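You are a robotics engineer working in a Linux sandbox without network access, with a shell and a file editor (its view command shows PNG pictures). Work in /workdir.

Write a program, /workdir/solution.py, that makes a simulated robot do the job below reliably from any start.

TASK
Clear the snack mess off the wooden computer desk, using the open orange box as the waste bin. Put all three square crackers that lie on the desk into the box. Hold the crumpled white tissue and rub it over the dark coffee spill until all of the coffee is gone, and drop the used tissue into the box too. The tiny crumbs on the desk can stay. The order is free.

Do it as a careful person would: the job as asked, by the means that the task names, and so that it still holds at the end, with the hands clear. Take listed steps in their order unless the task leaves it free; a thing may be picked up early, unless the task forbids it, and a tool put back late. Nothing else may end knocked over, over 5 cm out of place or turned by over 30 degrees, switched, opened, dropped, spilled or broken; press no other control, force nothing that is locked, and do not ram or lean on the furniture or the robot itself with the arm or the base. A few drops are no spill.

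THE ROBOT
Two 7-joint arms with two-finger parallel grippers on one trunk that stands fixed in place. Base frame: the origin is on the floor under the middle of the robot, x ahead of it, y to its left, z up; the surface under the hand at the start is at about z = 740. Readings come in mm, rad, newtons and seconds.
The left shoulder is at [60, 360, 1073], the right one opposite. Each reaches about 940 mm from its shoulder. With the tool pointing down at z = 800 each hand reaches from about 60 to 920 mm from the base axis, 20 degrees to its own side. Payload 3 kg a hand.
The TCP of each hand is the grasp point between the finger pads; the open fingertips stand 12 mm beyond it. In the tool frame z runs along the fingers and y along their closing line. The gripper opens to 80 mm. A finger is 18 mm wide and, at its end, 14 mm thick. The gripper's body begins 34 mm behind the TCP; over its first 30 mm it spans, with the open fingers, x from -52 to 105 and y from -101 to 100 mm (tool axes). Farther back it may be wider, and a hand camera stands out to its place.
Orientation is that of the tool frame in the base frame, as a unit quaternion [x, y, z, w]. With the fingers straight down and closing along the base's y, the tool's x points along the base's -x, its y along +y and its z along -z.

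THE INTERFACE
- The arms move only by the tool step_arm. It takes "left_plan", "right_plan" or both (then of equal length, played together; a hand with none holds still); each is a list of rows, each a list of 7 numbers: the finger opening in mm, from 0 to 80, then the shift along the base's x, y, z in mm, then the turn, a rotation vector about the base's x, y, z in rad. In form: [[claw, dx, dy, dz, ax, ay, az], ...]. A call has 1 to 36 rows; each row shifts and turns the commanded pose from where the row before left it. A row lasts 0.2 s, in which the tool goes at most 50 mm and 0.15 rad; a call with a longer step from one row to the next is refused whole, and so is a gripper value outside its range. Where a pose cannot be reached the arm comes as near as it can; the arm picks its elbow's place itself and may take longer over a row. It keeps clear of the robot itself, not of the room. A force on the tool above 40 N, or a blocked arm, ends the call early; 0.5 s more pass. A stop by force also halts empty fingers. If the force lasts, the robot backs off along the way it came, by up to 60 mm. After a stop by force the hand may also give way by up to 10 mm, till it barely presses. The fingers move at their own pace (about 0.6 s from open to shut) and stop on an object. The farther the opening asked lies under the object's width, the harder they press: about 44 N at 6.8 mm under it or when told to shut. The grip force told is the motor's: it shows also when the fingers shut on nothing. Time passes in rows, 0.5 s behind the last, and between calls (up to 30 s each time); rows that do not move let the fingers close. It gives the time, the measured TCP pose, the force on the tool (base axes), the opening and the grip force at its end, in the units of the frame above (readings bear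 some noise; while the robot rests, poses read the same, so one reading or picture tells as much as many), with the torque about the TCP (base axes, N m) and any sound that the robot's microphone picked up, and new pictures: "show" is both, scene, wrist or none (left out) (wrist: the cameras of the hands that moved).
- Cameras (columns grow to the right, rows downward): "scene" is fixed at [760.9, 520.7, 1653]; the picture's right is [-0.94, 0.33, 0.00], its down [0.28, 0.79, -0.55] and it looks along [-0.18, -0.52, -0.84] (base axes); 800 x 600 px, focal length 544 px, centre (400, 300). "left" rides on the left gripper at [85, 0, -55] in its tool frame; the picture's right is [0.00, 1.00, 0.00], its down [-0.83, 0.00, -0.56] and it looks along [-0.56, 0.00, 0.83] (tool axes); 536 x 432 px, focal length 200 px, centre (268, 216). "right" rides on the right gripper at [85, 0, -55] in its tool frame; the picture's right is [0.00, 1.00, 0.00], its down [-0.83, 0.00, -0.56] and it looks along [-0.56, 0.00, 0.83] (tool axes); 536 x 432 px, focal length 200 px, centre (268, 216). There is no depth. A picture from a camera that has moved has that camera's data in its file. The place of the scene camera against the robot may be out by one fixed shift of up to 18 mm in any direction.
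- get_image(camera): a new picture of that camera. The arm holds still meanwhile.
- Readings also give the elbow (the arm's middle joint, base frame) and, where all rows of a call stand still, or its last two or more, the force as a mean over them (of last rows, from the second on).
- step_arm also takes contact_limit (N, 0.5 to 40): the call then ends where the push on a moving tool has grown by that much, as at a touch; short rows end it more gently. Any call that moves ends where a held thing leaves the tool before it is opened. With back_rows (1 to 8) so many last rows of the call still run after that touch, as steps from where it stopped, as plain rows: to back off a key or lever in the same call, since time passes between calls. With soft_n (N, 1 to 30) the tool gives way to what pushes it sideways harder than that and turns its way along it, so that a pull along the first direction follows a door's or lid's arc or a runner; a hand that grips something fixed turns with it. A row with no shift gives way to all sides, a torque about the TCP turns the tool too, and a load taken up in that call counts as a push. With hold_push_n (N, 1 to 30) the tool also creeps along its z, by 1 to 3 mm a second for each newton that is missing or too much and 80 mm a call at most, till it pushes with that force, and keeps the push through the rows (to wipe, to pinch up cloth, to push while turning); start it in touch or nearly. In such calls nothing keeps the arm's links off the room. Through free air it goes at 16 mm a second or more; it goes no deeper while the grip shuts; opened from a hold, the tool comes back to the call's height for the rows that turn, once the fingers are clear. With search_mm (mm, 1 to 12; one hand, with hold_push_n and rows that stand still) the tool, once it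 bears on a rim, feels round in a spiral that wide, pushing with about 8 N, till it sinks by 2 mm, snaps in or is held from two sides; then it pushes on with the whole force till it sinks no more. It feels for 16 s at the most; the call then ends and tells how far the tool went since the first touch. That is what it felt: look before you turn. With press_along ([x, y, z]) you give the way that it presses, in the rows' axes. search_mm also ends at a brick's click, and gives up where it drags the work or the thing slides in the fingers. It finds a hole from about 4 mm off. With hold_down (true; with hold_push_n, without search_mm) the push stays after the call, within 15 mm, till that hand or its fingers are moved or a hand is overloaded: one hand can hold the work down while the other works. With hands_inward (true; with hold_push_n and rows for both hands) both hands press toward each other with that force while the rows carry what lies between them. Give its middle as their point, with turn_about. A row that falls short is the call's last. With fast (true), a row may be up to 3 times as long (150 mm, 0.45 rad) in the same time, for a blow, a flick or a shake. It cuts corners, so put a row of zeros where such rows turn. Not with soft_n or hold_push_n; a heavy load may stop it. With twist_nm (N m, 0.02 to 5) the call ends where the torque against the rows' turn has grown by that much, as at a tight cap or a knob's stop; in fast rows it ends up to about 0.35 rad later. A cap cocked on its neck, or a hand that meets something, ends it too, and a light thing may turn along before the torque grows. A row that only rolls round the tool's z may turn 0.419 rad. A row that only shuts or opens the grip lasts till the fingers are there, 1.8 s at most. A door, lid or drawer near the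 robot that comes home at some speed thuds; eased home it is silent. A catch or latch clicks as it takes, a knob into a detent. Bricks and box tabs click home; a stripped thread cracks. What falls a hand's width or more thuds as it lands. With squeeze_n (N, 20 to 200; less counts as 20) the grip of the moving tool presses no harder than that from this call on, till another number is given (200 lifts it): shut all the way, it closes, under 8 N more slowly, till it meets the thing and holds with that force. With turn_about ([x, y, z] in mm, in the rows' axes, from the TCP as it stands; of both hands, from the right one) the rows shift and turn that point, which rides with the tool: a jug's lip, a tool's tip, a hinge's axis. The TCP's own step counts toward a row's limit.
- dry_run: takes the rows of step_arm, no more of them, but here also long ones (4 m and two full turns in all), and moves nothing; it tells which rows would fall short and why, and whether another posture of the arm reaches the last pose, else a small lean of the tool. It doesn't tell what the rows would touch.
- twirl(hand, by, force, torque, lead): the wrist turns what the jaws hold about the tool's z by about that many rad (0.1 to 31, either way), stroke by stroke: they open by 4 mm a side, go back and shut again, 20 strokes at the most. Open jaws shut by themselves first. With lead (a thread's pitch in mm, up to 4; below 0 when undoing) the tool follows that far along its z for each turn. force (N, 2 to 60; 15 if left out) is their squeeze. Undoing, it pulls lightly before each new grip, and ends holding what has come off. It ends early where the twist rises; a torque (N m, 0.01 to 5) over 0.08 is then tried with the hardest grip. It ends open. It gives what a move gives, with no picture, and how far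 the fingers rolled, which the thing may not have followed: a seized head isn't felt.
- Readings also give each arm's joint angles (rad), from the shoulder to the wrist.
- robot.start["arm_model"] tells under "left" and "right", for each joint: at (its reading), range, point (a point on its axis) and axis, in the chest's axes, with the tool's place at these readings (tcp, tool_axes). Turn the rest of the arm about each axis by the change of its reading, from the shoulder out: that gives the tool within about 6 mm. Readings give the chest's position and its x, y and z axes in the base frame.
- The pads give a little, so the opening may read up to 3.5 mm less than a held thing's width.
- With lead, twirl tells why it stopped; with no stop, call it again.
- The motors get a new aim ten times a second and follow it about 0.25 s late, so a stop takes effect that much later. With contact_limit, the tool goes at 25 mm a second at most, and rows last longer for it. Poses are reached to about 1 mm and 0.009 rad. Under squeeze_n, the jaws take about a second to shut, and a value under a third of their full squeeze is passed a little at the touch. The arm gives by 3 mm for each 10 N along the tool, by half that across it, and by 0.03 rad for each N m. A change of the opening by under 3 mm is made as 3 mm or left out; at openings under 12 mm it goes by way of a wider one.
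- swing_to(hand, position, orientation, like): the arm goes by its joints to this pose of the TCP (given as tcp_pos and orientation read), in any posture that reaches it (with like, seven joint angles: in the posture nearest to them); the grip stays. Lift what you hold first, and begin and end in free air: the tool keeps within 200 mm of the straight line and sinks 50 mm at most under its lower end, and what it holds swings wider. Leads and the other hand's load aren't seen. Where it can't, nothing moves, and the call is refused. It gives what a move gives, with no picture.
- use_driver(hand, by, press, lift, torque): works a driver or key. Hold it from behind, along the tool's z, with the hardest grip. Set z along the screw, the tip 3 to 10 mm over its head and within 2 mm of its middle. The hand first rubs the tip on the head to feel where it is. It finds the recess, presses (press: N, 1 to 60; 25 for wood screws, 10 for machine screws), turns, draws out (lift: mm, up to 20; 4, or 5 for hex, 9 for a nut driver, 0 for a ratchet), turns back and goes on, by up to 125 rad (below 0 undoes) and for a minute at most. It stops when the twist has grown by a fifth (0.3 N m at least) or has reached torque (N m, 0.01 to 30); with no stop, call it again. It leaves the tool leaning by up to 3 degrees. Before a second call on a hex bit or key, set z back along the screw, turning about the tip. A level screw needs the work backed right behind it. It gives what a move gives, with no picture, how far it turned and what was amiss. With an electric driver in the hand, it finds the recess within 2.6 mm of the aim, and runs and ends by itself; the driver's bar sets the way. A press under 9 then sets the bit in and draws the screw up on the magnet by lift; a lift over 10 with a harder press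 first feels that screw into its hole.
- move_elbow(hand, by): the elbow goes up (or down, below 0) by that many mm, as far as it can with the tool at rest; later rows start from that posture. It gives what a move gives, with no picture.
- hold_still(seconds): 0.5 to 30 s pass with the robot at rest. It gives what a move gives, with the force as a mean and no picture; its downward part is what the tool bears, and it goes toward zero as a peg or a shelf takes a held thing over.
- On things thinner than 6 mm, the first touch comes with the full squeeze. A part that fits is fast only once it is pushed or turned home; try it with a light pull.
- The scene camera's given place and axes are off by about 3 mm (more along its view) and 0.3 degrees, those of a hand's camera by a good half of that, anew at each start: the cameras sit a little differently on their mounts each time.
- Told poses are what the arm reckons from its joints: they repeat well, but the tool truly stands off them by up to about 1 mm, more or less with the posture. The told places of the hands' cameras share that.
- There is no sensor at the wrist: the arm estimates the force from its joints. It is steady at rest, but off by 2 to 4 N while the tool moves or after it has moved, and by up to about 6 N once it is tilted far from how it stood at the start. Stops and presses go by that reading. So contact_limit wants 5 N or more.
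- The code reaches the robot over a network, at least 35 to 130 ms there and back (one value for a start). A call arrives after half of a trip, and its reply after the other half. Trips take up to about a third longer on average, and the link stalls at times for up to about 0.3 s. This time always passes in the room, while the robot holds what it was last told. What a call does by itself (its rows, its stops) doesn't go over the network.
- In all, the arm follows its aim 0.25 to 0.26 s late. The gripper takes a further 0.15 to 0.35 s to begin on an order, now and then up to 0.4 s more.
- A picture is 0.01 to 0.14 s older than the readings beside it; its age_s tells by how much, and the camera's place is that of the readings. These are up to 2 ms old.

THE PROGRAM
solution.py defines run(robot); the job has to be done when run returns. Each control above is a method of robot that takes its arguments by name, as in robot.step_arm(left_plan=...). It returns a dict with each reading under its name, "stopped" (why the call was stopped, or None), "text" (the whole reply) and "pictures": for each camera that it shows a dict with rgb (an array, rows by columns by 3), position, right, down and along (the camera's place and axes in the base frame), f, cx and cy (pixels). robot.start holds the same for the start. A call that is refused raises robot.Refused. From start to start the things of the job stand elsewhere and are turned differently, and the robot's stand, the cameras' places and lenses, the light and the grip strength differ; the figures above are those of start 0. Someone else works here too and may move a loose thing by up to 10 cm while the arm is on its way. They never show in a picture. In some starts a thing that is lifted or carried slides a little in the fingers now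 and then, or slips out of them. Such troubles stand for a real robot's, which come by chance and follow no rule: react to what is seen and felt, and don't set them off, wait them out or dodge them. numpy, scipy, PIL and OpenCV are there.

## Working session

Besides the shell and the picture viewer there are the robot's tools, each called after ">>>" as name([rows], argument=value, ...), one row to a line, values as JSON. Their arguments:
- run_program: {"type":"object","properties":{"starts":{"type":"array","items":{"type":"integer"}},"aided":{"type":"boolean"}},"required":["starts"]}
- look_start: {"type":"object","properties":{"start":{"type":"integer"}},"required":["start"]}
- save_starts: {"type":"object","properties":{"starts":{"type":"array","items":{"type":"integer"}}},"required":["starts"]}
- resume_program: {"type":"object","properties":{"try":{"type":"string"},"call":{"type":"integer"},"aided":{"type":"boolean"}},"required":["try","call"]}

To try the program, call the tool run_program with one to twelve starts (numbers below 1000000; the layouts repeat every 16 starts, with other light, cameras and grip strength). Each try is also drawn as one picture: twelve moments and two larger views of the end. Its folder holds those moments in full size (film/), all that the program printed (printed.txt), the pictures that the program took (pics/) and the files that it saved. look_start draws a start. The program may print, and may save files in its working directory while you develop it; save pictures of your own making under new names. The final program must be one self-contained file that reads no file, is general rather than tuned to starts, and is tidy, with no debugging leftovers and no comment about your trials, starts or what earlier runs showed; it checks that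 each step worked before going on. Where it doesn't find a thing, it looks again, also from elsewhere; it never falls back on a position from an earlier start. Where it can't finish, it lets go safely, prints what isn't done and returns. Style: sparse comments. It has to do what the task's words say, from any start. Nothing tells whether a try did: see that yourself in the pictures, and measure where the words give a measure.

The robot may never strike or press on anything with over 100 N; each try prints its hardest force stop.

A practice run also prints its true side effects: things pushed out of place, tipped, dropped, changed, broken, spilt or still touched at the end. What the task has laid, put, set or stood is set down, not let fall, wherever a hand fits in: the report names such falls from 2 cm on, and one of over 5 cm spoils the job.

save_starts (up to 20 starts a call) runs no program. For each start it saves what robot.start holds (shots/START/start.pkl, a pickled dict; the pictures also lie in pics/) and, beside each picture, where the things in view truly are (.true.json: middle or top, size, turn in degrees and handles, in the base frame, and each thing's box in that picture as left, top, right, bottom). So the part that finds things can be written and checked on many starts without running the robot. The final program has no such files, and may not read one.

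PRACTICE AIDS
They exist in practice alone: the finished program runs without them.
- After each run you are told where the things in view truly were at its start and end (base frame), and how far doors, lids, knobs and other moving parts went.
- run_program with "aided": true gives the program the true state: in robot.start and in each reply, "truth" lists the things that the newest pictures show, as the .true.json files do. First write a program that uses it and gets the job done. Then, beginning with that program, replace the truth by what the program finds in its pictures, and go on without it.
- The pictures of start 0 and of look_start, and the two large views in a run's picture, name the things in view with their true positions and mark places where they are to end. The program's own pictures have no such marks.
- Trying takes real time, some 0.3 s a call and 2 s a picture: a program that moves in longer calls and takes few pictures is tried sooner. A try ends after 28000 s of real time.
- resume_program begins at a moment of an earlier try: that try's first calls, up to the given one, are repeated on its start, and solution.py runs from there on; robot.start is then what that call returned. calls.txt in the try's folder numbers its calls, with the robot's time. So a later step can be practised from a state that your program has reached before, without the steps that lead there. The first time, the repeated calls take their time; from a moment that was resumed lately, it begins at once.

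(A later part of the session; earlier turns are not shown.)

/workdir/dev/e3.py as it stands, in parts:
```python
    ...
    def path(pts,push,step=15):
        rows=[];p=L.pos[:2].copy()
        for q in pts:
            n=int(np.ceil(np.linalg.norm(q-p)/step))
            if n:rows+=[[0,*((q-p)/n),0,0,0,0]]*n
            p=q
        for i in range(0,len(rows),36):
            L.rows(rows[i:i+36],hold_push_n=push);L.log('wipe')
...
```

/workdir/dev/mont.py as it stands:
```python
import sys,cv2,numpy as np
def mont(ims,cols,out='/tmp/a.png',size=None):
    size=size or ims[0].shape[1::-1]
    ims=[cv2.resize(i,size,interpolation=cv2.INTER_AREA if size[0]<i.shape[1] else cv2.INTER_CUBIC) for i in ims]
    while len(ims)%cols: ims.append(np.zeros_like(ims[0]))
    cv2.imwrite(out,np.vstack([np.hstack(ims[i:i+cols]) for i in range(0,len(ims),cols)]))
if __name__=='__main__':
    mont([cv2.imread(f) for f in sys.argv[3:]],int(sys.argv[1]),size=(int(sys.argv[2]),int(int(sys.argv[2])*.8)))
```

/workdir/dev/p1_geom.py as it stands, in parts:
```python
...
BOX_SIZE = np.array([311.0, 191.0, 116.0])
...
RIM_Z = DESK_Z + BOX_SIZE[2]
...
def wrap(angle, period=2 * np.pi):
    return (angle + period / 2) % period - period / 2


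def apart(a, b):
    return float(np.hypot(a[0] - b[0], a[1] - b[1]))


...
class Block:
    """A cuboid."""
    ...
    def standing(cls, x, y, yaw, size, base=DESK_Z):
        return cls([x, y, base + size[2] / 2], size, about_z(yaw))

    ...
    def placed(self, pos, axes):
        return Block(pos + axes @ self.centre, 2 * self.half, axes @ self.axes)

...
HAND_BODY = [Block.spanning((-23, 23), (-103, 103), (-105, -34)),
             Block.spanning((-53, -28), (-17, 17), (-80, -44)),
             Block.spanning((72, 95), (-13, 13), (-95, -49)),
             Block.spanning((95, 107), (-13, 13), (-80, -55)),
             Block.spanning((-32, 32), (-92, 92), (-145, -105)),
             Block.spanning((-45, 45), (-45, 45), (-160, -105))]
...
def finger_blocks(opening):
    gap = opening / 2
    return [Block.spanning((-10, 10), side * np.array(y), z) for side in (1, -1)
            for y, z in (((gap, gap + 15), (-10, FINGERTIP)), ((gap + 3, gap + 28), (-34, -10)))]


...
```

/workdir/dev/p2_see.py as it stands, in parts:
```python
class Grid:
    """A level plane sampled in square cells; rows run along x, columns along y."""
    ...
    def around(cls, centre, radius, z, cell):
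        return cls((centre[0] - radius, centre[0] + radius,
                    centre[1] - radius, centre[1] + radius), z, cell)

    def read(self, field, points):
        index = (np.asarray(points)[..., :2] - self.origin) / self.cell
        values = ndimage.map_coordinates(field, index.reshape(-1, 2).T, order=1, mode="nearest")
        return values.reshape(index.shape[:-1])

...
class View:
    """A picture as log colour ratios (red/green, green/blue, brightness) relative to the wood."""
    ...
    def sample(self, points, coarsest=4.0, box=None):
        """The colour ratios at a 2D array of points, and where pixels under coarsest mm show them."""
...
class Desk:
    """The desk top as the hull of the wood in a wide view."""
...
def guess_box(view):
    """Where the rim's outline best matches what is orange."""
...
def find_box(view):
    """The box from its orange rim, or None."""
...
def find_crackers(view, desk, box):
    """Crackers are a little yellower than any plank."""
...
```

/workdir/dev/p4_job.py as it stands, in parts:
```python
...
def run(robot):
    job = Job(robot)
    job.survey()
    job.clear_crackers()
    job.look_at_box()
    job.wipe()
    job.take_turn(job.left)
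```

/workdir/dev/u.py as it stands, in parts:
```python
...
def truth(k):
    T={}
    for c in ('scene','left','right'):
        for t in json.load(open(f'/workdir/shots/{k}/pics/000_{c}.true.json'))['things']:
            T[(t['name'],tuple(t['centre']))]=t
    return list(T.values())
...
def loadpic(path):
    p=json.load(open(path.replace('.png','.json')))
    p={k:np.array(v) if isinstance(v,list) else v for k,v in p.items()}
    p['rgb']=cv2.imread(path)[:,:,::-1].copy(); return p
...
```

```bash
cd /workdir; ls runs/007_start10; cat > dev/lg.sh <<'E'
# usage: lg.sh run from to
sed -E 's/ q \[[^]]*\]//; s/<clear_crackers//; s/<move_cracker//; s/<_run//; s/<move_crack[a-z]*//; s/<clear[a-z_]*//; s/\.0([],])/\1/g; s/stopped in row//; s/the force on the tool changed by as much.*/touch/' runs/$1/log.txt | grep -v get_image | sed -n "$2,$3p" | cut -c1-${4:-170}
E
sh dev/lg.sh 007_start10 1 100 | grep -v TRUTH
```

```text
calls.txt
film
film.png
log.txt
pics
printed.txt
solution.py
1 t3.1 R [755.4, -198.1, 990.6] o 80.0 0.1 f [-0.2, 0.6, 0.2] move<travel<look_at_box<survey 
    find_box None
3 t4.2 R [762.5, -204.4, 991.1] o 80.0 0.1 f [-0.2, 1.1, -0.2] move<travel<look_at_box<survey 
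    find_box None
5 t5.5 R [761.8, -204.1, 1075.2] o 80.0 0.1 f [0.5, 0.3, -0.8] move<travel<look_at_box<survey 
    find_box (756.3, -200.9, 0)
7 t8.6 R [520.5, -399.7, 1020.2] o 80.0 0.1 f [0.3, 1.2, -0.2] move<travel<take_turn<wide_views<survey 
8 t10.2 L [670.4, 220.2, 1020] o 80.0 0.1 f [0.2, 1.4, 0.3] move<travel<wide_views<survey 
    find_coffee (array([712., 114.]), array([770., 164.]))
    find_tissue (array([714.9, 330.2]), 28071)
    find_crackers [(623, 29.4, 9), (859.8, 36.6, 19), (873.5, 164, 80)]
10 t13.8 L [519.9, 400.4, 1020.5] o 80.0 0.0 f [-0.7, 0.7, 0.2] move<travel<take_turn<pick_cracker 
11 t16.7 R [621.8, 30.2, 896.1] o 66.0 0.1 f [1.2, 0.3, 0.3] move<travel<pick_cracker 
    find_crackers [(861, 38.4, 19), (623.5, 29.5, 9), (877.8, 163.3, 23)]
13 t18.5 R [624.4, 29.3, 805.5] o 66.0 0.0 f [0.8, 0.8, 0.5] move<pick_cracker 
    find_crackers [(858.4, 37.6, 14), (637.5, 11.2, 8)]
15 t20.1 R [624.2, 29.1, 895.6] o 66.0 0.0 f [-0.3, 0.4, -1.9] move<rise<travel<pick_cracker 
16 t20.9 R [637.5, 11.3, 896] o 66.0 0.0 f [-0.3, 1.3, 0] move<travel<pick_cracker 
17 t22.5 R [638.2, 10.6, 768.6] o 66.0 0.0 f [0, 0.5, 1.1] move<pick_cracker 
18 t24.0 R [637.9, 11.2, 752.4] o 66.0 0.0 f [-0.2, 0.1, -0.1] feel<pick_cracker STOP  1 (right hand): touch
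19 t24.8 R [637.3, 11.5, 753.5] o 66.0 0.1 f [-0.1, 1.3, -0.3] move<pick_cracker 
20 t28.4 R [637.2, 11.6, 753.6] o 0.0 6.3 f [0.2, 1, -0.2] grip<pick_cracker 
21 t30.1 L [519.4, 400.6, 1020.2] o 80.0 0.1 f [0.6, 0.3, -0.2] grip<recover 
22 t31.6 R [637.2, 11.6, 753.5] o 66.0 0.0 f [-0.1, 1.1, -0.2] grip<recover 
23 t33.2 R [636.7, 10.9, 895.4] o 66.0 0.1 f [0.9, 0, -0.5] move<rise<recover 
24 t36.7 R [638.4, 11, 895.6] o 66.0 0.0 f [0.5, -0.2, 0.1] move<travel<pick_cracker 
    find_crackers [(858.4, 38.2, 19), (680.7, -42.9, 6), (872.8, 169.5, 81)]
26 t38.0 L [519.4, 400.5, 1020.2] o 80.0 0.1 f [-0.1, 0.7, 0.5] grip<recover 
27 t39.0 R [638.5, 11, 896.6] o 66.0 0.1 f [0.2, 0.2, 0.1] grip<recover 
28 t40.9 R [680.4, -43.2, 896] o 66.0 0.0 f [0.4, 0.1, 0.1] move<travel<pick_cracker 
    find_crackers [(681.7, -44.3, 7)]
30 t42.7 R [681.6, -43.7, 804.9] o 66.0 0.1 f [1.9, -0.6, 0.9] move<pick_cracker 
    find_crackers [(681.4, -44.4, 6)]
32 t44.0 R [681.1, -44.5, 768.4] o 66.0 0.1 f [1.7, -0.1, 0] move<pick_cracker 
33 t45.5 R [681.1, -44.6, 755.1] o 66.0 0.1 f [1, 0.2, 1.4] feel<pick_cracker STOP  1 (right hand): touch
34 t46.2 R [681.7, -43.8, 756.2] o 66.0 0.0 f [0.9, 0.1, 1.2] move<pick_cracker 
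35 t48.4 R [682, -44.3, 756.3] o 43.5 17.7 f [0.1, -0.9, 1.1] grip<pick_cracker 
36 t49.2 R [682.5, -44.9, 769.7] o 43.5 17.2 f [0.9, 0, 0.6] move 
37 t50.4 R [658.5, 5.8, 771.2] o 43.5 18.0 f [1.4, -1.3, -0.4] move 
38 t51.9 R [659.1, 4.8, 755.9] o 43.5 17.5 f [0.5, -0.2, 1.8] feel STOP  1 (right hand): touch
39 t53.2 R [659.1, 4.8, 755.9] o 66.5 0.0 f [0.2, -0.1, 1.2] grip 
40 t54.8 R [658.5, 5.1, 895] o 66.5 0.2 f [0.9, -0.2, 0.1] move<rise 
41 t56.5 R [659.1, 5, 896.7] o 66.5 0.1 f [0.2, 0.9, -0.3] move<travel<pick_cracker 
    find_crackers [(858.4, 37.5, 19), (660.1, 4.9, 5), (872.5, 168.6, 80)]
43 t58.3 R [660.1, 4.1, 805.3] o 66.5 0.0 f [0.6, -0.6, 0.5] move<pick_cracker 
    find_crackers [(659.7, 5.7, 6), (857.7, 37.9, 21)]
45 t59.8 R [659.8, 5.9, 767.8] o 66.5 0.1 f [-0.3, -0.3, 0.1] move<pick_cracker 
46 t61.3 R [659.5, 5.7, 754.4] o 66.2 0.1 f [-0.1, 0.9, 0.8] feel<pick_cracker STOP  1 (right hand): touch
47 t62.0 R [659.3, 5.5, 755.4] o 66.5 0.1 f [0.4, 1.1, 0.4] move<pick_cracker 
48 t64.4 R [659.3, 5.6, 755.2] o 43.5 17.3 f [0.3, 0.9, 0.2] grip<pick_cracker 
49 t66.0 R [659.4, 5, 895.9] o 43.5 18.0 f [0.8, 0, -0.7] move<rise<travel<lower_into_box 
50 t67.5 R [720.5, -172.4, 957] o 43.5 17.5 f [0.3, 0.5, 0] move<travel<lower_into_box 
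    find_box None
52 t68.7 R [756.2, -202.1, 990.6] o 43.5 17.6 f [0.1, 0.8, -1.5] move<travel<look_at_box<lower_into_box 
    find_box None
54 t69.7 R [756.7, -197.1, 991.3] o 43.5 17.6 f [0.2, -0.1, -1.1] move<travel<look_at_box<lower_into_box 
    find_box (755, -199.2, 0)
56 t71.1 R [718.1, -172.5, 894.9] o 43.0 21.0 f [0.6, 0.9, 0] move<lower_into_box 
57 t76.8 R [719.8, -171.6, 768.9] o 43.0 20.5 f [-0.9, 0.7, 4.4] feel<lower_into_box 
58 t78.6 R [719.9, -171.8, 769] o 55.0 0.0 f [0.3, 0.1, 1] grip 
59 t80.0 R [719.1, -173.2, 893.4] o 55.0 0.1 f [0.8, -0.3, 0.3] move<rise 
60 t83.4 R [519.8, -399.6, 1021.3] o 55.0 0.1 f [0.6, -0.1, -0.7] move<travel<take_turn<pick_cracker 
61 t86.7 L [872.7, 168.9, 897.1] o 66.0 0.1 f [0.6, 0.3, -0.4] move<travel<pick_cracker 
    find_crackers [(874.3, 167, 81), (860.4, 36.3, 18)]
63 t89.2 L [873.9, 166.1, 804.8] o 66.0 0.1 f [0.3, 1.3, 0.6] move<pick_cracker 
    find_crackers [(866.6, 21.9, 20)]
65 t90.5 L [873.9, 166.1, 804.7] o 66.0 0.1 f [0.3, 1.4, 0.6] grip<recover 
66 t91.7 L [873.7, 166.7, 895.1] o 66.0 0.1 f [0.6, 0.9, -0.9] move<rise<recover 
67 t93.0 R [520, -399, 1021] o 66.0 0.0 f [-0.2, 0.3, 0] grip<recover 
68 t98.5 L [861.8, 20.3, 895.3] o 66.0 0.1 f [-0.5, -0.1, -0.4] move<travel<pick_cracker 
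    find_crackers [(874.9, 169.6, 81), (862.3, 37.7, 19)]
70 t100.5 L [856.5, 34.6, 895.3] o 66.0 0.1 f [-0.1, 0.9, -0.3] move<travel<pick_cracker 
71 t102.6 L [857.3, 36.7, 805.2] o 66.0 0.1 f [0.2, 0.1, -0.1] move<pick_cracker 
    find_crackers [(874.1, 169.8, 82), (860.5, 37.8, 21)]
73 t104.0 L [854.5, 35.8, 769.4] o 66.0 0.1 f [-0.2, -0.8, 0.3] move<pick_cracker 
74 t105.5 L [854, 35.2, 755] o 66.0 0.1 f [0, 0.2, 0.3] feel<pick_cracker STOP  1 (left hand): touch
75 t106.3 L [855.5, 35.8, 756] o 66.0 0.0 f [-0.5, -1, -0.7] move<pick_cracker 
76 t108.7 L [855.6, 36, 755.9] o 43.5 17.2 f [-0.4, -0.9, -0.5] grip<pick_cracker 
77 t109.5 L [855.6, 36.4, 769.8] o 43.5 17.1 f [-0.1, 0.1, -1] move 
78 t111.2 L [704.1, 35, 770.1] o 43.5 17.1 f [0.8, -0.3, 0] move 
79 t112.4 L [703.8, 34.7, 756] o 43.5 17.4 f [-0.4, -0.4, -0.8] feel 
80 t113.7 L [703.8, 34.8, 756] o 66.5 0.0 f [-0.4, -0.4, -0.7] grip 
```

```bash
cd /workdir; sh dev/lg.sh 007_start10 100 400 | grep -v TRUTH | grep -n -i -E "STOP|sound|grip<pick|heard" | head -30;  sh dev/lg.sh 007_start10 1 400 330| grep TRUTH | uniq | head -12; ls runs/007_start10/pics | grep png | head -30 | tr '\n' ' '
```

```text
10:89 t129.5 R [713.1, 34, 752.4] o 66.0 0.0 f [0.1, 0.1, 0.8] feel<pick_cracker STOP  1 (right hand): touch
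12:91 t132.4 R [714, 35.7, 753.1] o 43.5 17.9 f [1.1, -0.4, -0.2] grip<pick_cracker 
47:126 t179.8 L [874.9, 167.6, 754.5] o 66.5 0.2 f [-3.5, -0.1, 4.3] feel<pick_cracker STOP  1 (left hand): touch
49:128 t182.7 L [874.4, 167.1, 755.5] o 43.5 17.1 f [0, -0.3, -1] grip<pick_cracker 
52:131 t186.2 L [704.6, 49.9, 765.6] o 27.1 0.1 f [0.1, 0.1, 0.5] feel STOP  1 (left hand): the held thing left the tool; the commanded pose is now the measured one heard: c
65:144 t202.5 R [703.3, 50.5, 752.5] o 66.5 0.3 f [1.2, -0.1, 0.2] feel<pick_cracker STOP  1 (right hand): touch
67:146 t207.2 R [702.7, 49.6, 753.3] o 0.0 0.9 f [0.6, -0.2, 1.1] grip<pick_cracker 
75:154 t216.1 R [702.5, 49, 752.4] o 65.8 0.1 f [0.4, 0.4, 0.2] feel<pick_cracker STOP  1 (right hand): the force on the tool passed its limit at 40 N (the readings are from
77:156 t220.4 R [703.6, 49.6, 753.6] o 0.0 3.8 f [-0.2, -0.1, -0.9] grip<pick_cracker 
85:164 t229.2 R [703, 49.6, 752.3] o 65.5 0.1 f [-0.7, 0.6, -0.6] feel<pick_cracker STOP  1 (right hand): touch
87:166 t233.8 R [703.1, 49.6, 753.3] o 0.0 12.8 f [-0.6, 0.8, -0.8] grip<pick_cracker 
95:174 t242.6 R [702.6, 49.4, 752.5] o 65.5 0.1 f [0.7, -0.8, 1.6] feel<pick_cracker STOP  1 (right hand): touch
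97:176 t246.9 R [703.4, 49, 753.5] o 0.0 11.2 f [-0.2, -0.3, -0.5] grip<pick_cracker 
113:194 t267.8 L [715.8, 330.9, 753.6] o 59.3 0.1 f [-0.6, 0.2, 0.3] feel<pinch_tissue<wipe STOP  1 (left hand): touch
123:206 t290.4 L [737.1, 141.4, 753.6] o 2.3 12.1 f [-0.7, 0.2, 1.3] feel<rub<wipe STOP  1 (left hand): touch
133:218 t321.0 L [736.4, 140.4, 753.7] o 2.3 12.7 f [-0.8, -0.8, -0.1] feel<rub<wipe STOP  1 (left hand): touch
142:229 t348.2 L [737.3, 140.9, 753.5] o 2.3 12.3 f [0.1, -0.7, 1.2] feel<rub<wipe STOP  1 (left hand): touch
161:251 t396.7 R [667.7, 139.9, 755.1] o 59.6 0.0 f [-0.6, -0.5, 1] feel<pinch_tissue<wipe STOP  1 (right hand): touch
    TRUTH [('crac', [860, 38, 744], 109.0), ('shoe', [755, -200, 798], 0.0), ('crac', [622, 31, 744], -171.0), ('crac', [874, 169, 744], -98.0), ('crum', [716, 332, 745], None)]
    TRUTH [('crac', [860, 38, 744], 109.0), ('shoe', [755, -200, 798], 0.0), ('crac', [640, 9, 744], -171.0), ('crac', [874, 169, 744], -98.0), ('crum', [716, 332, 745], None)]
    TRUTH [('crac', [860, 38, 744], 109.0), ('shoe', [755, -200, 798], 0.0), ('crac', [681, -44, 744], -173.0), ('crac', [874, 169, 744], -98.0), ('crum', [716, 332, 745], None)]
    TRUTH [('crac', [860, 38, 744], 109.0), ('shoe', [755, -200, 798], 0.0), ('crac', [659, 5, 744], -173.0), ('crac', [874, 169, 744], -98.0), ('crum', [716, 332, 745], None)]
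    TRUTH [('crac', [860, 38, 744], 109.0), ('shoe', [755, -200, 798], 0.0), ('crac', [721, -171, 946], -180.0), ('crac', [874, 169, 744], -98.0), ('crum', [716, 332, 745], None)]
    TRUTH [('crac', [860, 38, 744], 109.0), ('shoe', [755, -200, 798], 0.0), ('crac', [756, -200, 980], -180.0), ('crac', [874, 169, 744], -98.0), ('crum', [716, 332, 745], None)]
    TRUTH [('crac', [860, 38, 744], 109.0), ('shoe', [755, -200, 798], 0.0), ('crac', [757, -195, 980], -180.0), ('crac', [874, 169, 744], -98.0), ('crum', [716, 332, 745], None)]
    TRUTH [('crac', [860, 38, 744], 109.0), ('shoe', [755, -200, 798], 0.0), ('crac', [720, -169, 748], -180.0), ('crac', [874, 169, 744], -98.0), ('crum', [716, 332, 745], None)]
    TRUTH [('crac', [712, 36, 744], 98.0), ('shoe', [755, -200, 798], 0.0), ('crac', [720, -169, 748], -180.0), ('crac', [874, 169, 744], -98.0), ('crum', [716, 332, 745], None)]
    TRUTH [('crac', [790, -173, 947], 179.0), ('shoe', [755, -200, 798], 0.0), ('crac', [720, -169, 748], -180.0), ('crac', [874, 169, 744], -98.0), ('crum', [716, 332, 745], None)]
    TRUTH [('crac', [755, -201, 982], 179.0), ('shoe', [755, -200, 798], 0.0), ('crac', [720, -169, 748], -180.0), ('crac', [874, 169, 744], -98.0), ('crum', [716, 332, 745], None)]
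    TRUTH [('crac', [791, -174, 748], 180.0), ('shoe', [755, -200, 798], 0.0), ('crac', [720, -169, 748], -180.0), ('crac', [874, 169, 744], -98.0), ('crum', [716, 332, 745], None)]
000_left.png 000_right.png 000_scene.png 002_right.png 004_right.png 007_right.png 010_left.png 014_right.png 016_right.png 030_right.png 034_right.png 037_right.png 050_right.png 052_right.png 061_right.png 063_right.png 065_right.png 074_left.png 077_left.png 083_left.png 086_left.png 099_left.png 103_right.png 105_right.png 114_right.png 116_right.png 117_right.png 126_left.png 128_left.png 134_left.png 
```

```bash
cd /workdir; grep -E "^(12[4-9]|13[0-2]|15[2-4]) " runs/007_start10/log.txt | cut -c1-420; grep -n -E "get_image" runs/007_start10/log.txt | head -3; cd runs/007_start10/pics; python3 /workdir/dev/mont.py 3 480 002_right.png 004_right.png 061_right.png 077_left.png 016_right.png $(ls *right.png | tail -1)
```

```text
124 get_image left view<pick_cracker<move_cracker<clear_crackers
125 t178.3 L [874.0, 167.7, 767.8] o 66.5 0.1 f [0.9, -0.2, -1.5] q [0.24, 1.25, -0.02, 0.96, -0.04, 0.59, 0.12] move<pick_cracker<move_cracker<clear_crackers 
126 t179.8 L [874.9, 167.6, 754.5] o 66.5 0.2 f [-3.5, -0.1, 4.3] q [0.24, 1.29, -0.01, 0.92, -0.04, 0.59, 0.12] feel<pick_cracker<move_cracker<clear_crackers STOP stopped in row 1 (left hand): the force on the tool changed by as much as was asked; the commanded pose now lies on the row's line, as far along as th
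127 t180.6 L [874.4, 166.6, 755.5] o 66.5 0.1 f [1.0, -0.9, -1.8] q [0.24, 1.28, -0.01, 0.94, -0.04, 0.57, 0.12] move<pick_cracker<move_cracker<clear_crackers 
128 t182.7 L [874.4, 167.1, 755.5] o 43.5 17.1 f [0.0, -0.3, -1.0] q [0.24, 1.28, -0.01, 0.94, -0.04, 0.57, 0.12] grip<pick_cracker<move_cracker<clear_crackers 
129 t183.5 L [874.3, 167.3, 769.3] o 43.5 17.4 f [-0.3, 0.4, -1.3] q [0.24, 1.24, -0.01, 0.97, -0.04, 0.58, 0.12] move<move_cracker<clear_crackers 
130 t185.6 L [704.7, 50.0, 769.5] o 43.0 16.0 f [-0.2, 1.4, -0.4] q [0.58, 0.86, -0.14, 1.74, -0.08, 0.22, 0.43] move<move_cracker<clear_crackers 
131 t186.2 L [704.6, 49.9, 765.6] o 27.1 0.1 f [0.1, 0.1, 0.5] q [0.58, 0.87, -0.14, 1.73, -0.08, 0.21, 0.44] feel<move_cracker<clear_crackers STOP stopped in row 1 (left hand): the held thing left the tool; the commanded pose is now the measured one heard: crash
132 t186.9 L [704.6, 49.8, 767.2] o 6.4 0.1 f [0.0, -0.2, -0.1] q [0.58, 0.86, -0.14, 1.74, -0.08, 0.21, 0.44] move<feel<move_cracker<clear_crackers 
152 get_image right view<pick_cracker<move_cracker<clear_crackers
153 t214.5 R [703.2, 49.1, 767.2] o 65.8 0.0 f [-0.4, 0.3, -0.1] q [0.37, 1.13, 0.3, 1.11, -0.33, 0.95, 0.77] move<pick_cracker<move_cracker<clear_crackers 
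154 t216.1 R [702.5, 49.0, 752.4] o 65.8 0.1 f [0.4, 0.4, 0.2] q [0.38, 1.16, 0.3, 1.1, -0.34, 0.92, 0.78] feel<pick_cracker<move_cracker<clear_crackers STOP stopped in row 1 (right hand): the force on the tool passed its limit at 40 N (the readings are from after the stop); the commanded pose is now the me
2:2 get_image right view<look_at_box<survey
6:4 get_image right view<look_at_box<survey
10:6 get_image right view<look_at_box<survey
```

View /tmp/a.png

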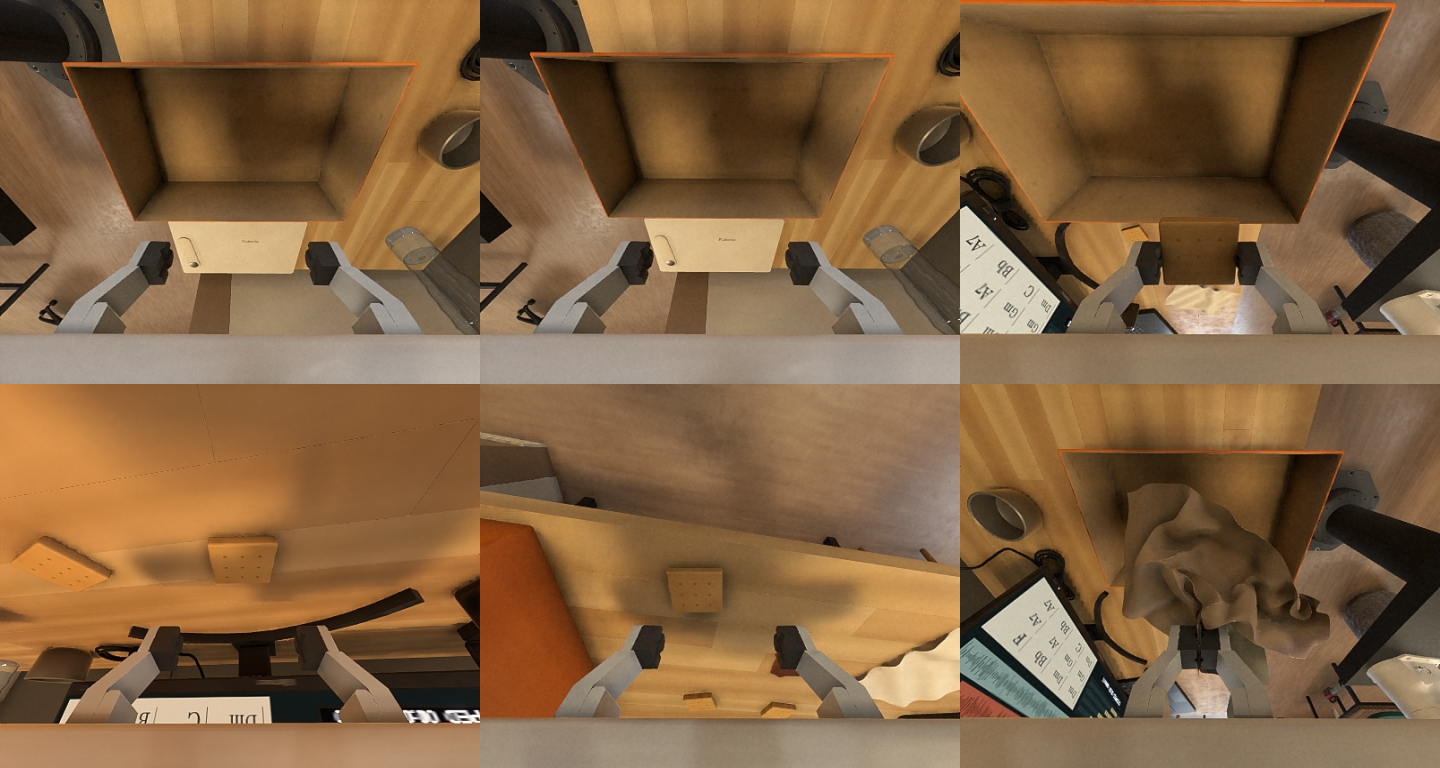

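```bash
cd /workdir; cat > dev/rep.py <<'E'
import sys,re,glob,ast;sys.path.insert(0,'/workdir/dev')
from u import *
from mont import mont
exec(open('/workdir/dev/p1_geom.py').read()+open('/workdir/dev/p2_see.py').read())
np.set_printoptions(precision=2,suppress=True,linewidth=200)
CAM=np.array([[0,1,0],[-.8266,0,-.5628],[-.5628,0,.8266]]).T
def mkview(path,opening=80):
    p=loadpic(path)
    if 'scene' in path: return View(p)
    A=np.array([p['right'],p['down'],p['along']]).T@CAM.T;pos=p['position']-A@[85,0,-55]
    v=View(p,[b.placed(pos,A) for b in HAND_BODY[:1]+finger_blocks(opening)]);v.tcp=pos;v.tilt=np.degrees(np.arccos(-A[2,2]));return v
def shots(run):
    files={c:[f for f in sorted(glob.glob(f'/workdir/runs/{run}/pics/*_{c}.png')) if '/000_' not in f] for c in('left','right','scene')}
    op={'left':80,'right':80,'scene':0};out=[]
    for l in open(f'/workdir/runs/{run}/log.txt'):
        m=re.match(r'\d+ t\S+ ([LR]) \[.*?\] o (\S+)',l)
        if m:op['left' if m[1]=='L' else 'right']=float(m[2])
        m=re.match(r'(\d+) get_image (\w+) (\S*)',l)
        if m and files[m[2]]:out.append(dict(n=int(m[1]),cam=m[2],who=m[3],path=files[m[2]].pop(0),op=op[m[2]],truth=[]))
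        if 'TRUTH' in l:out[-1]['truth']=ast.literal_eval(l.split('TRUTH')[1].strip())
    return out
def setting(run):
    k=int(run.split('start')[1])%16;b=[t for t in truth(k) if 'box' in t['name']][0]
    box=Block.standing(*b['centre'][:2],np.radians(b['yaw']),BOX_SIZE)
    S=shots(run);w=[s for s in S if 'wide_views' in s['who']][0]
    return S,box,Desk([mkview(w['path'])]+[mkview(f'/workdir/runs/{run}/pics/000_{c}.png') for c in('left','right')],box)
def grey(x,g,o=128): return cv2.cvtColor(np.clip(x*g+o,0,255).astype('u1'),cv2.COLOR_GRAY2BGR)
E
cat > dev/t4.py <<'E'
exec(open('/workdir/dev/rep.py').read())
ims=[]
for run in('007_start10','007_start7','007_start15','007_start0'):
    S,box,desk=setting(run)
    for s in S:
        if 'box' in s['who'].split('<')[1] and s['cam']=='right' and s['n']<130:
            v=mkview(s['path'],s['op']);g=guess_box(v);b=find_box(v)
            print(run[4:],s['n'],'guess %.0f/%.0f'%(apart(g,box.centre),np.degrees(wrap(g[2]-box.yaw,np.pi))),None if b is None else '%.1f'%apart(b.centre,box.centre),end='; ')
        if 'pick' in s['who']:
            v=mkview(s['path'],s['op']);F=find_crackers(v,desk,box)
            t=min((t for t in s['truth'] if t[0]=='crac'),key=lambda t:apart(t[1],v.tcp))
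            if apart(t[1],v.tcp)<30 and not any(apart(f.centre,t[1])<6 for f in F) and len(ims)<12 and s['n']<110:
                g=Grid.around(t[1],80,744,1);r,y,l,se=v.sample(g.points);ims+=[grey((y-.4*r)*se,600,80),grey(l,200,200)]
                print('\nMISS',run,s['n'],v.tcp,v.tilt)
mont(ims,6,size=(240,240))
E
python3 dev/t4.py;echo; sh dev/lg.sh 007_start7 1 400 | grep -E "STOP|find_tis|grip<(pin|wipe)|lower_into_box<wipe" | tail -14;  sh dev/lg.sh 007_start0 1 400 | tail -5
```

```text
start10 2 guess 8/0 None; start10 4 guess 8/0 None; start10 6 guess 8/0 1.5; start10 51 guess 2/0 None; start10 53 guess 2/0 None; start10 55 guess 2/0 0.8; 
MISS 007_start10 64 [874.05 166.41 803.83] 19.84975805327757
start10 94 guess 84/-90 None; start10 96 guess 2/0 None; start10 97 guess 2/0 0.8; 
MISS 007_start10 106 [874.67 168.2  803.3 ] 19.949820625822728
start7 3 guess 3/-2 1.3; start7 18 guess 3/1 0.7; start7 33 guess 3/1 1.1; 
MISS 007_start7 42 [838.87 204.12 804.53] 10.19463024885731

MISS 007_start7 51 [838.74 204.45 803.15] 10.397584608802111

MISS 007_start7 60 [839.13 203.7  804.05] 10.31237387304355

MISS 007_start7 69 [838.94 203.31 804.82] 10.033393168213104
start15 3 guess 3/1 0.3; start0 3 guess 0/1 2.5; start0 18 guess 0/1 1.8; start0 49 guess 0/1 2.0; start0 80 guess 6/1 1.6; start0 86 guess 0/1 1.9; 
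153 t197.9 L [717.8, 331.4, 753.8] o 60.1 0.3 f [-0.9, -0.5, 1.6] feel<pinch_tissue<wipe STOP  1 (left hand): touch
155 t204.8 L [717.9, 331.5, 753.6] o 2.3 7.5 f [0.2, -0.3, 4.2] grip<pinch_tissue<wipe 
164 t218.0 L [741.2, 140.1, 753.7] o 2.3 7.4 f [-1, -0.4, 0] feel<rub<wipe STOP  1 (left hand): touch
175 t245.9 L [741.5, 139.9, 753.9] o 2.3 7.6 f [-2.2, 0.1, 0.6] feel<rub<wipe STOP  1 (left hand): touch
186 t274.4 L [740.5, 140.1, 753.7] o 2.3 7.8 f [0, -0.5, 0.7] feel<rub<wipe STOP  1 (left hand): touch
198 t309.4 L [684.8, 81.7, 760.5] o 80.0 0.1 f [-1.1, -0.8, -0.3] grip<wipe 
    find_tissue (array([653.8,  85.3]), 9198)
    find_tissue (array([655.7,  81.4]), 9549)
206 t322.0 R [653.5, 86.3, 753.2] o 59.4 0.1 f [0.2, 0.8, 1.1] feel<pinch_tissue<wipe STOP  1 (right hand): touch
208 t328.9 R [654.4, 85.9, 752.8] o 2.3 13.5 f [1.1, 0.3, 3.4] grip<pinch_tissue<wipe 
211 t334.5 R [739.5, -169.7, 956.7] o 2.2 12.8 f [1.6, 0.8, -0.8] move<travel<lower_into_box<wipe 
213 t335.7 R [738.6, -169, 895.8] o 2.2 12.6 f [0.7, -0.2, 0.6] move<lower_into_box<wipe 
214 t340.6 R [739.4, -169.3, 786.2] o 2.2 12.7 f [1.1, 0.9, 0.9] feel<lower_into_box<wipe 
215 t342.6 R [739.4, -169.2, 786.2] o 80.0 0.0 f [1.1, 0.8, 0.8] grip<wipe 
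138 t253.6 L [680.9, 80.3, 759.9] o 80.0 0.0 f [-2, 0.5, -1.2] grip<wipe 
139 t255.1 L [681, 80.5, 925.4] o 80.0 0.2 f [-1.1, 0.6, 0.1] move<rise<wipe 
    TRUTH [('crac', [709, -239, 748], 95.0), ('shoe', [744, -210, 798], 5.0), ('crac', [709, -189, 748], -85.0), ('crac', [780, -182, 748], -175.0), ('crum', [683, 78, 75
    find_tissue (array([923. , 521.2]), 7875)
141 t258.3 L [520.9, 398.4, 1019.2] o 80.0 0.1 f [-1.8, 1.8, -0.2] move<travel<take_turn<pinch_tissue<wipe <string>:11: RuntimeWarning: invalid value encountered in arccos
```

View /tmp/a.png

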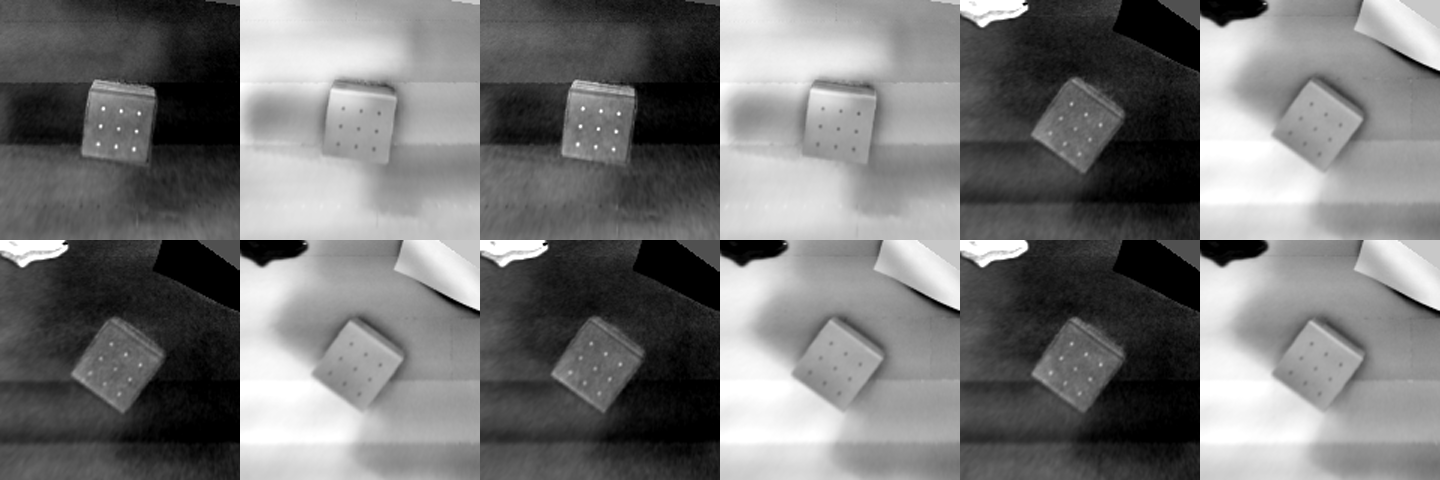

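```bash
cd /workdir; cat > dev/t5.py <<'E'
exec(open('/workdir/dev/rep.py').read())
ims=[]
S,box,desk=setting('007_start10')
for n in(2,94):
    s=[s for s in S if s['n']==n][0];v=mkview(s['path'],s['op']);g=Grid.around(box.centre,190,RIM_Z,1);r,y,l,se=v.sample(g.points,5);ims+=[grey(r*se,400,80)]
S,box,desk=setting('007_start0')
s=[s for s in S if 'box' in s['who']][-1];v=mkview(s['path'],s['op']);g=Grid.around(box.centre,140,752,.7);r,y,l,se=v.sample(g.points,5);ims+=[grey((y-.4*r)*se,400,80),grey(l,120,220)]
s=S[-1];ims.append(cv2.imread(s['path']));v=mkview(s['path'],s['op']);g=Grid.around((700,80),190,746,1);r,y,l,se=v.sample(g.points,5);ims+=[grey(r*se,500),grey(y*se,400)]
S,box,desk=setting('007_start7')
s=[s for s in S if 'box' in s['who']][-1];ims.append(cv2.imread(s['path']))
mont(ims,4,size=(380,380))
E
python3 dev/t5.py
```

```text
<string>:11: RuntimeWarning: invalid value encountered in arccos
```

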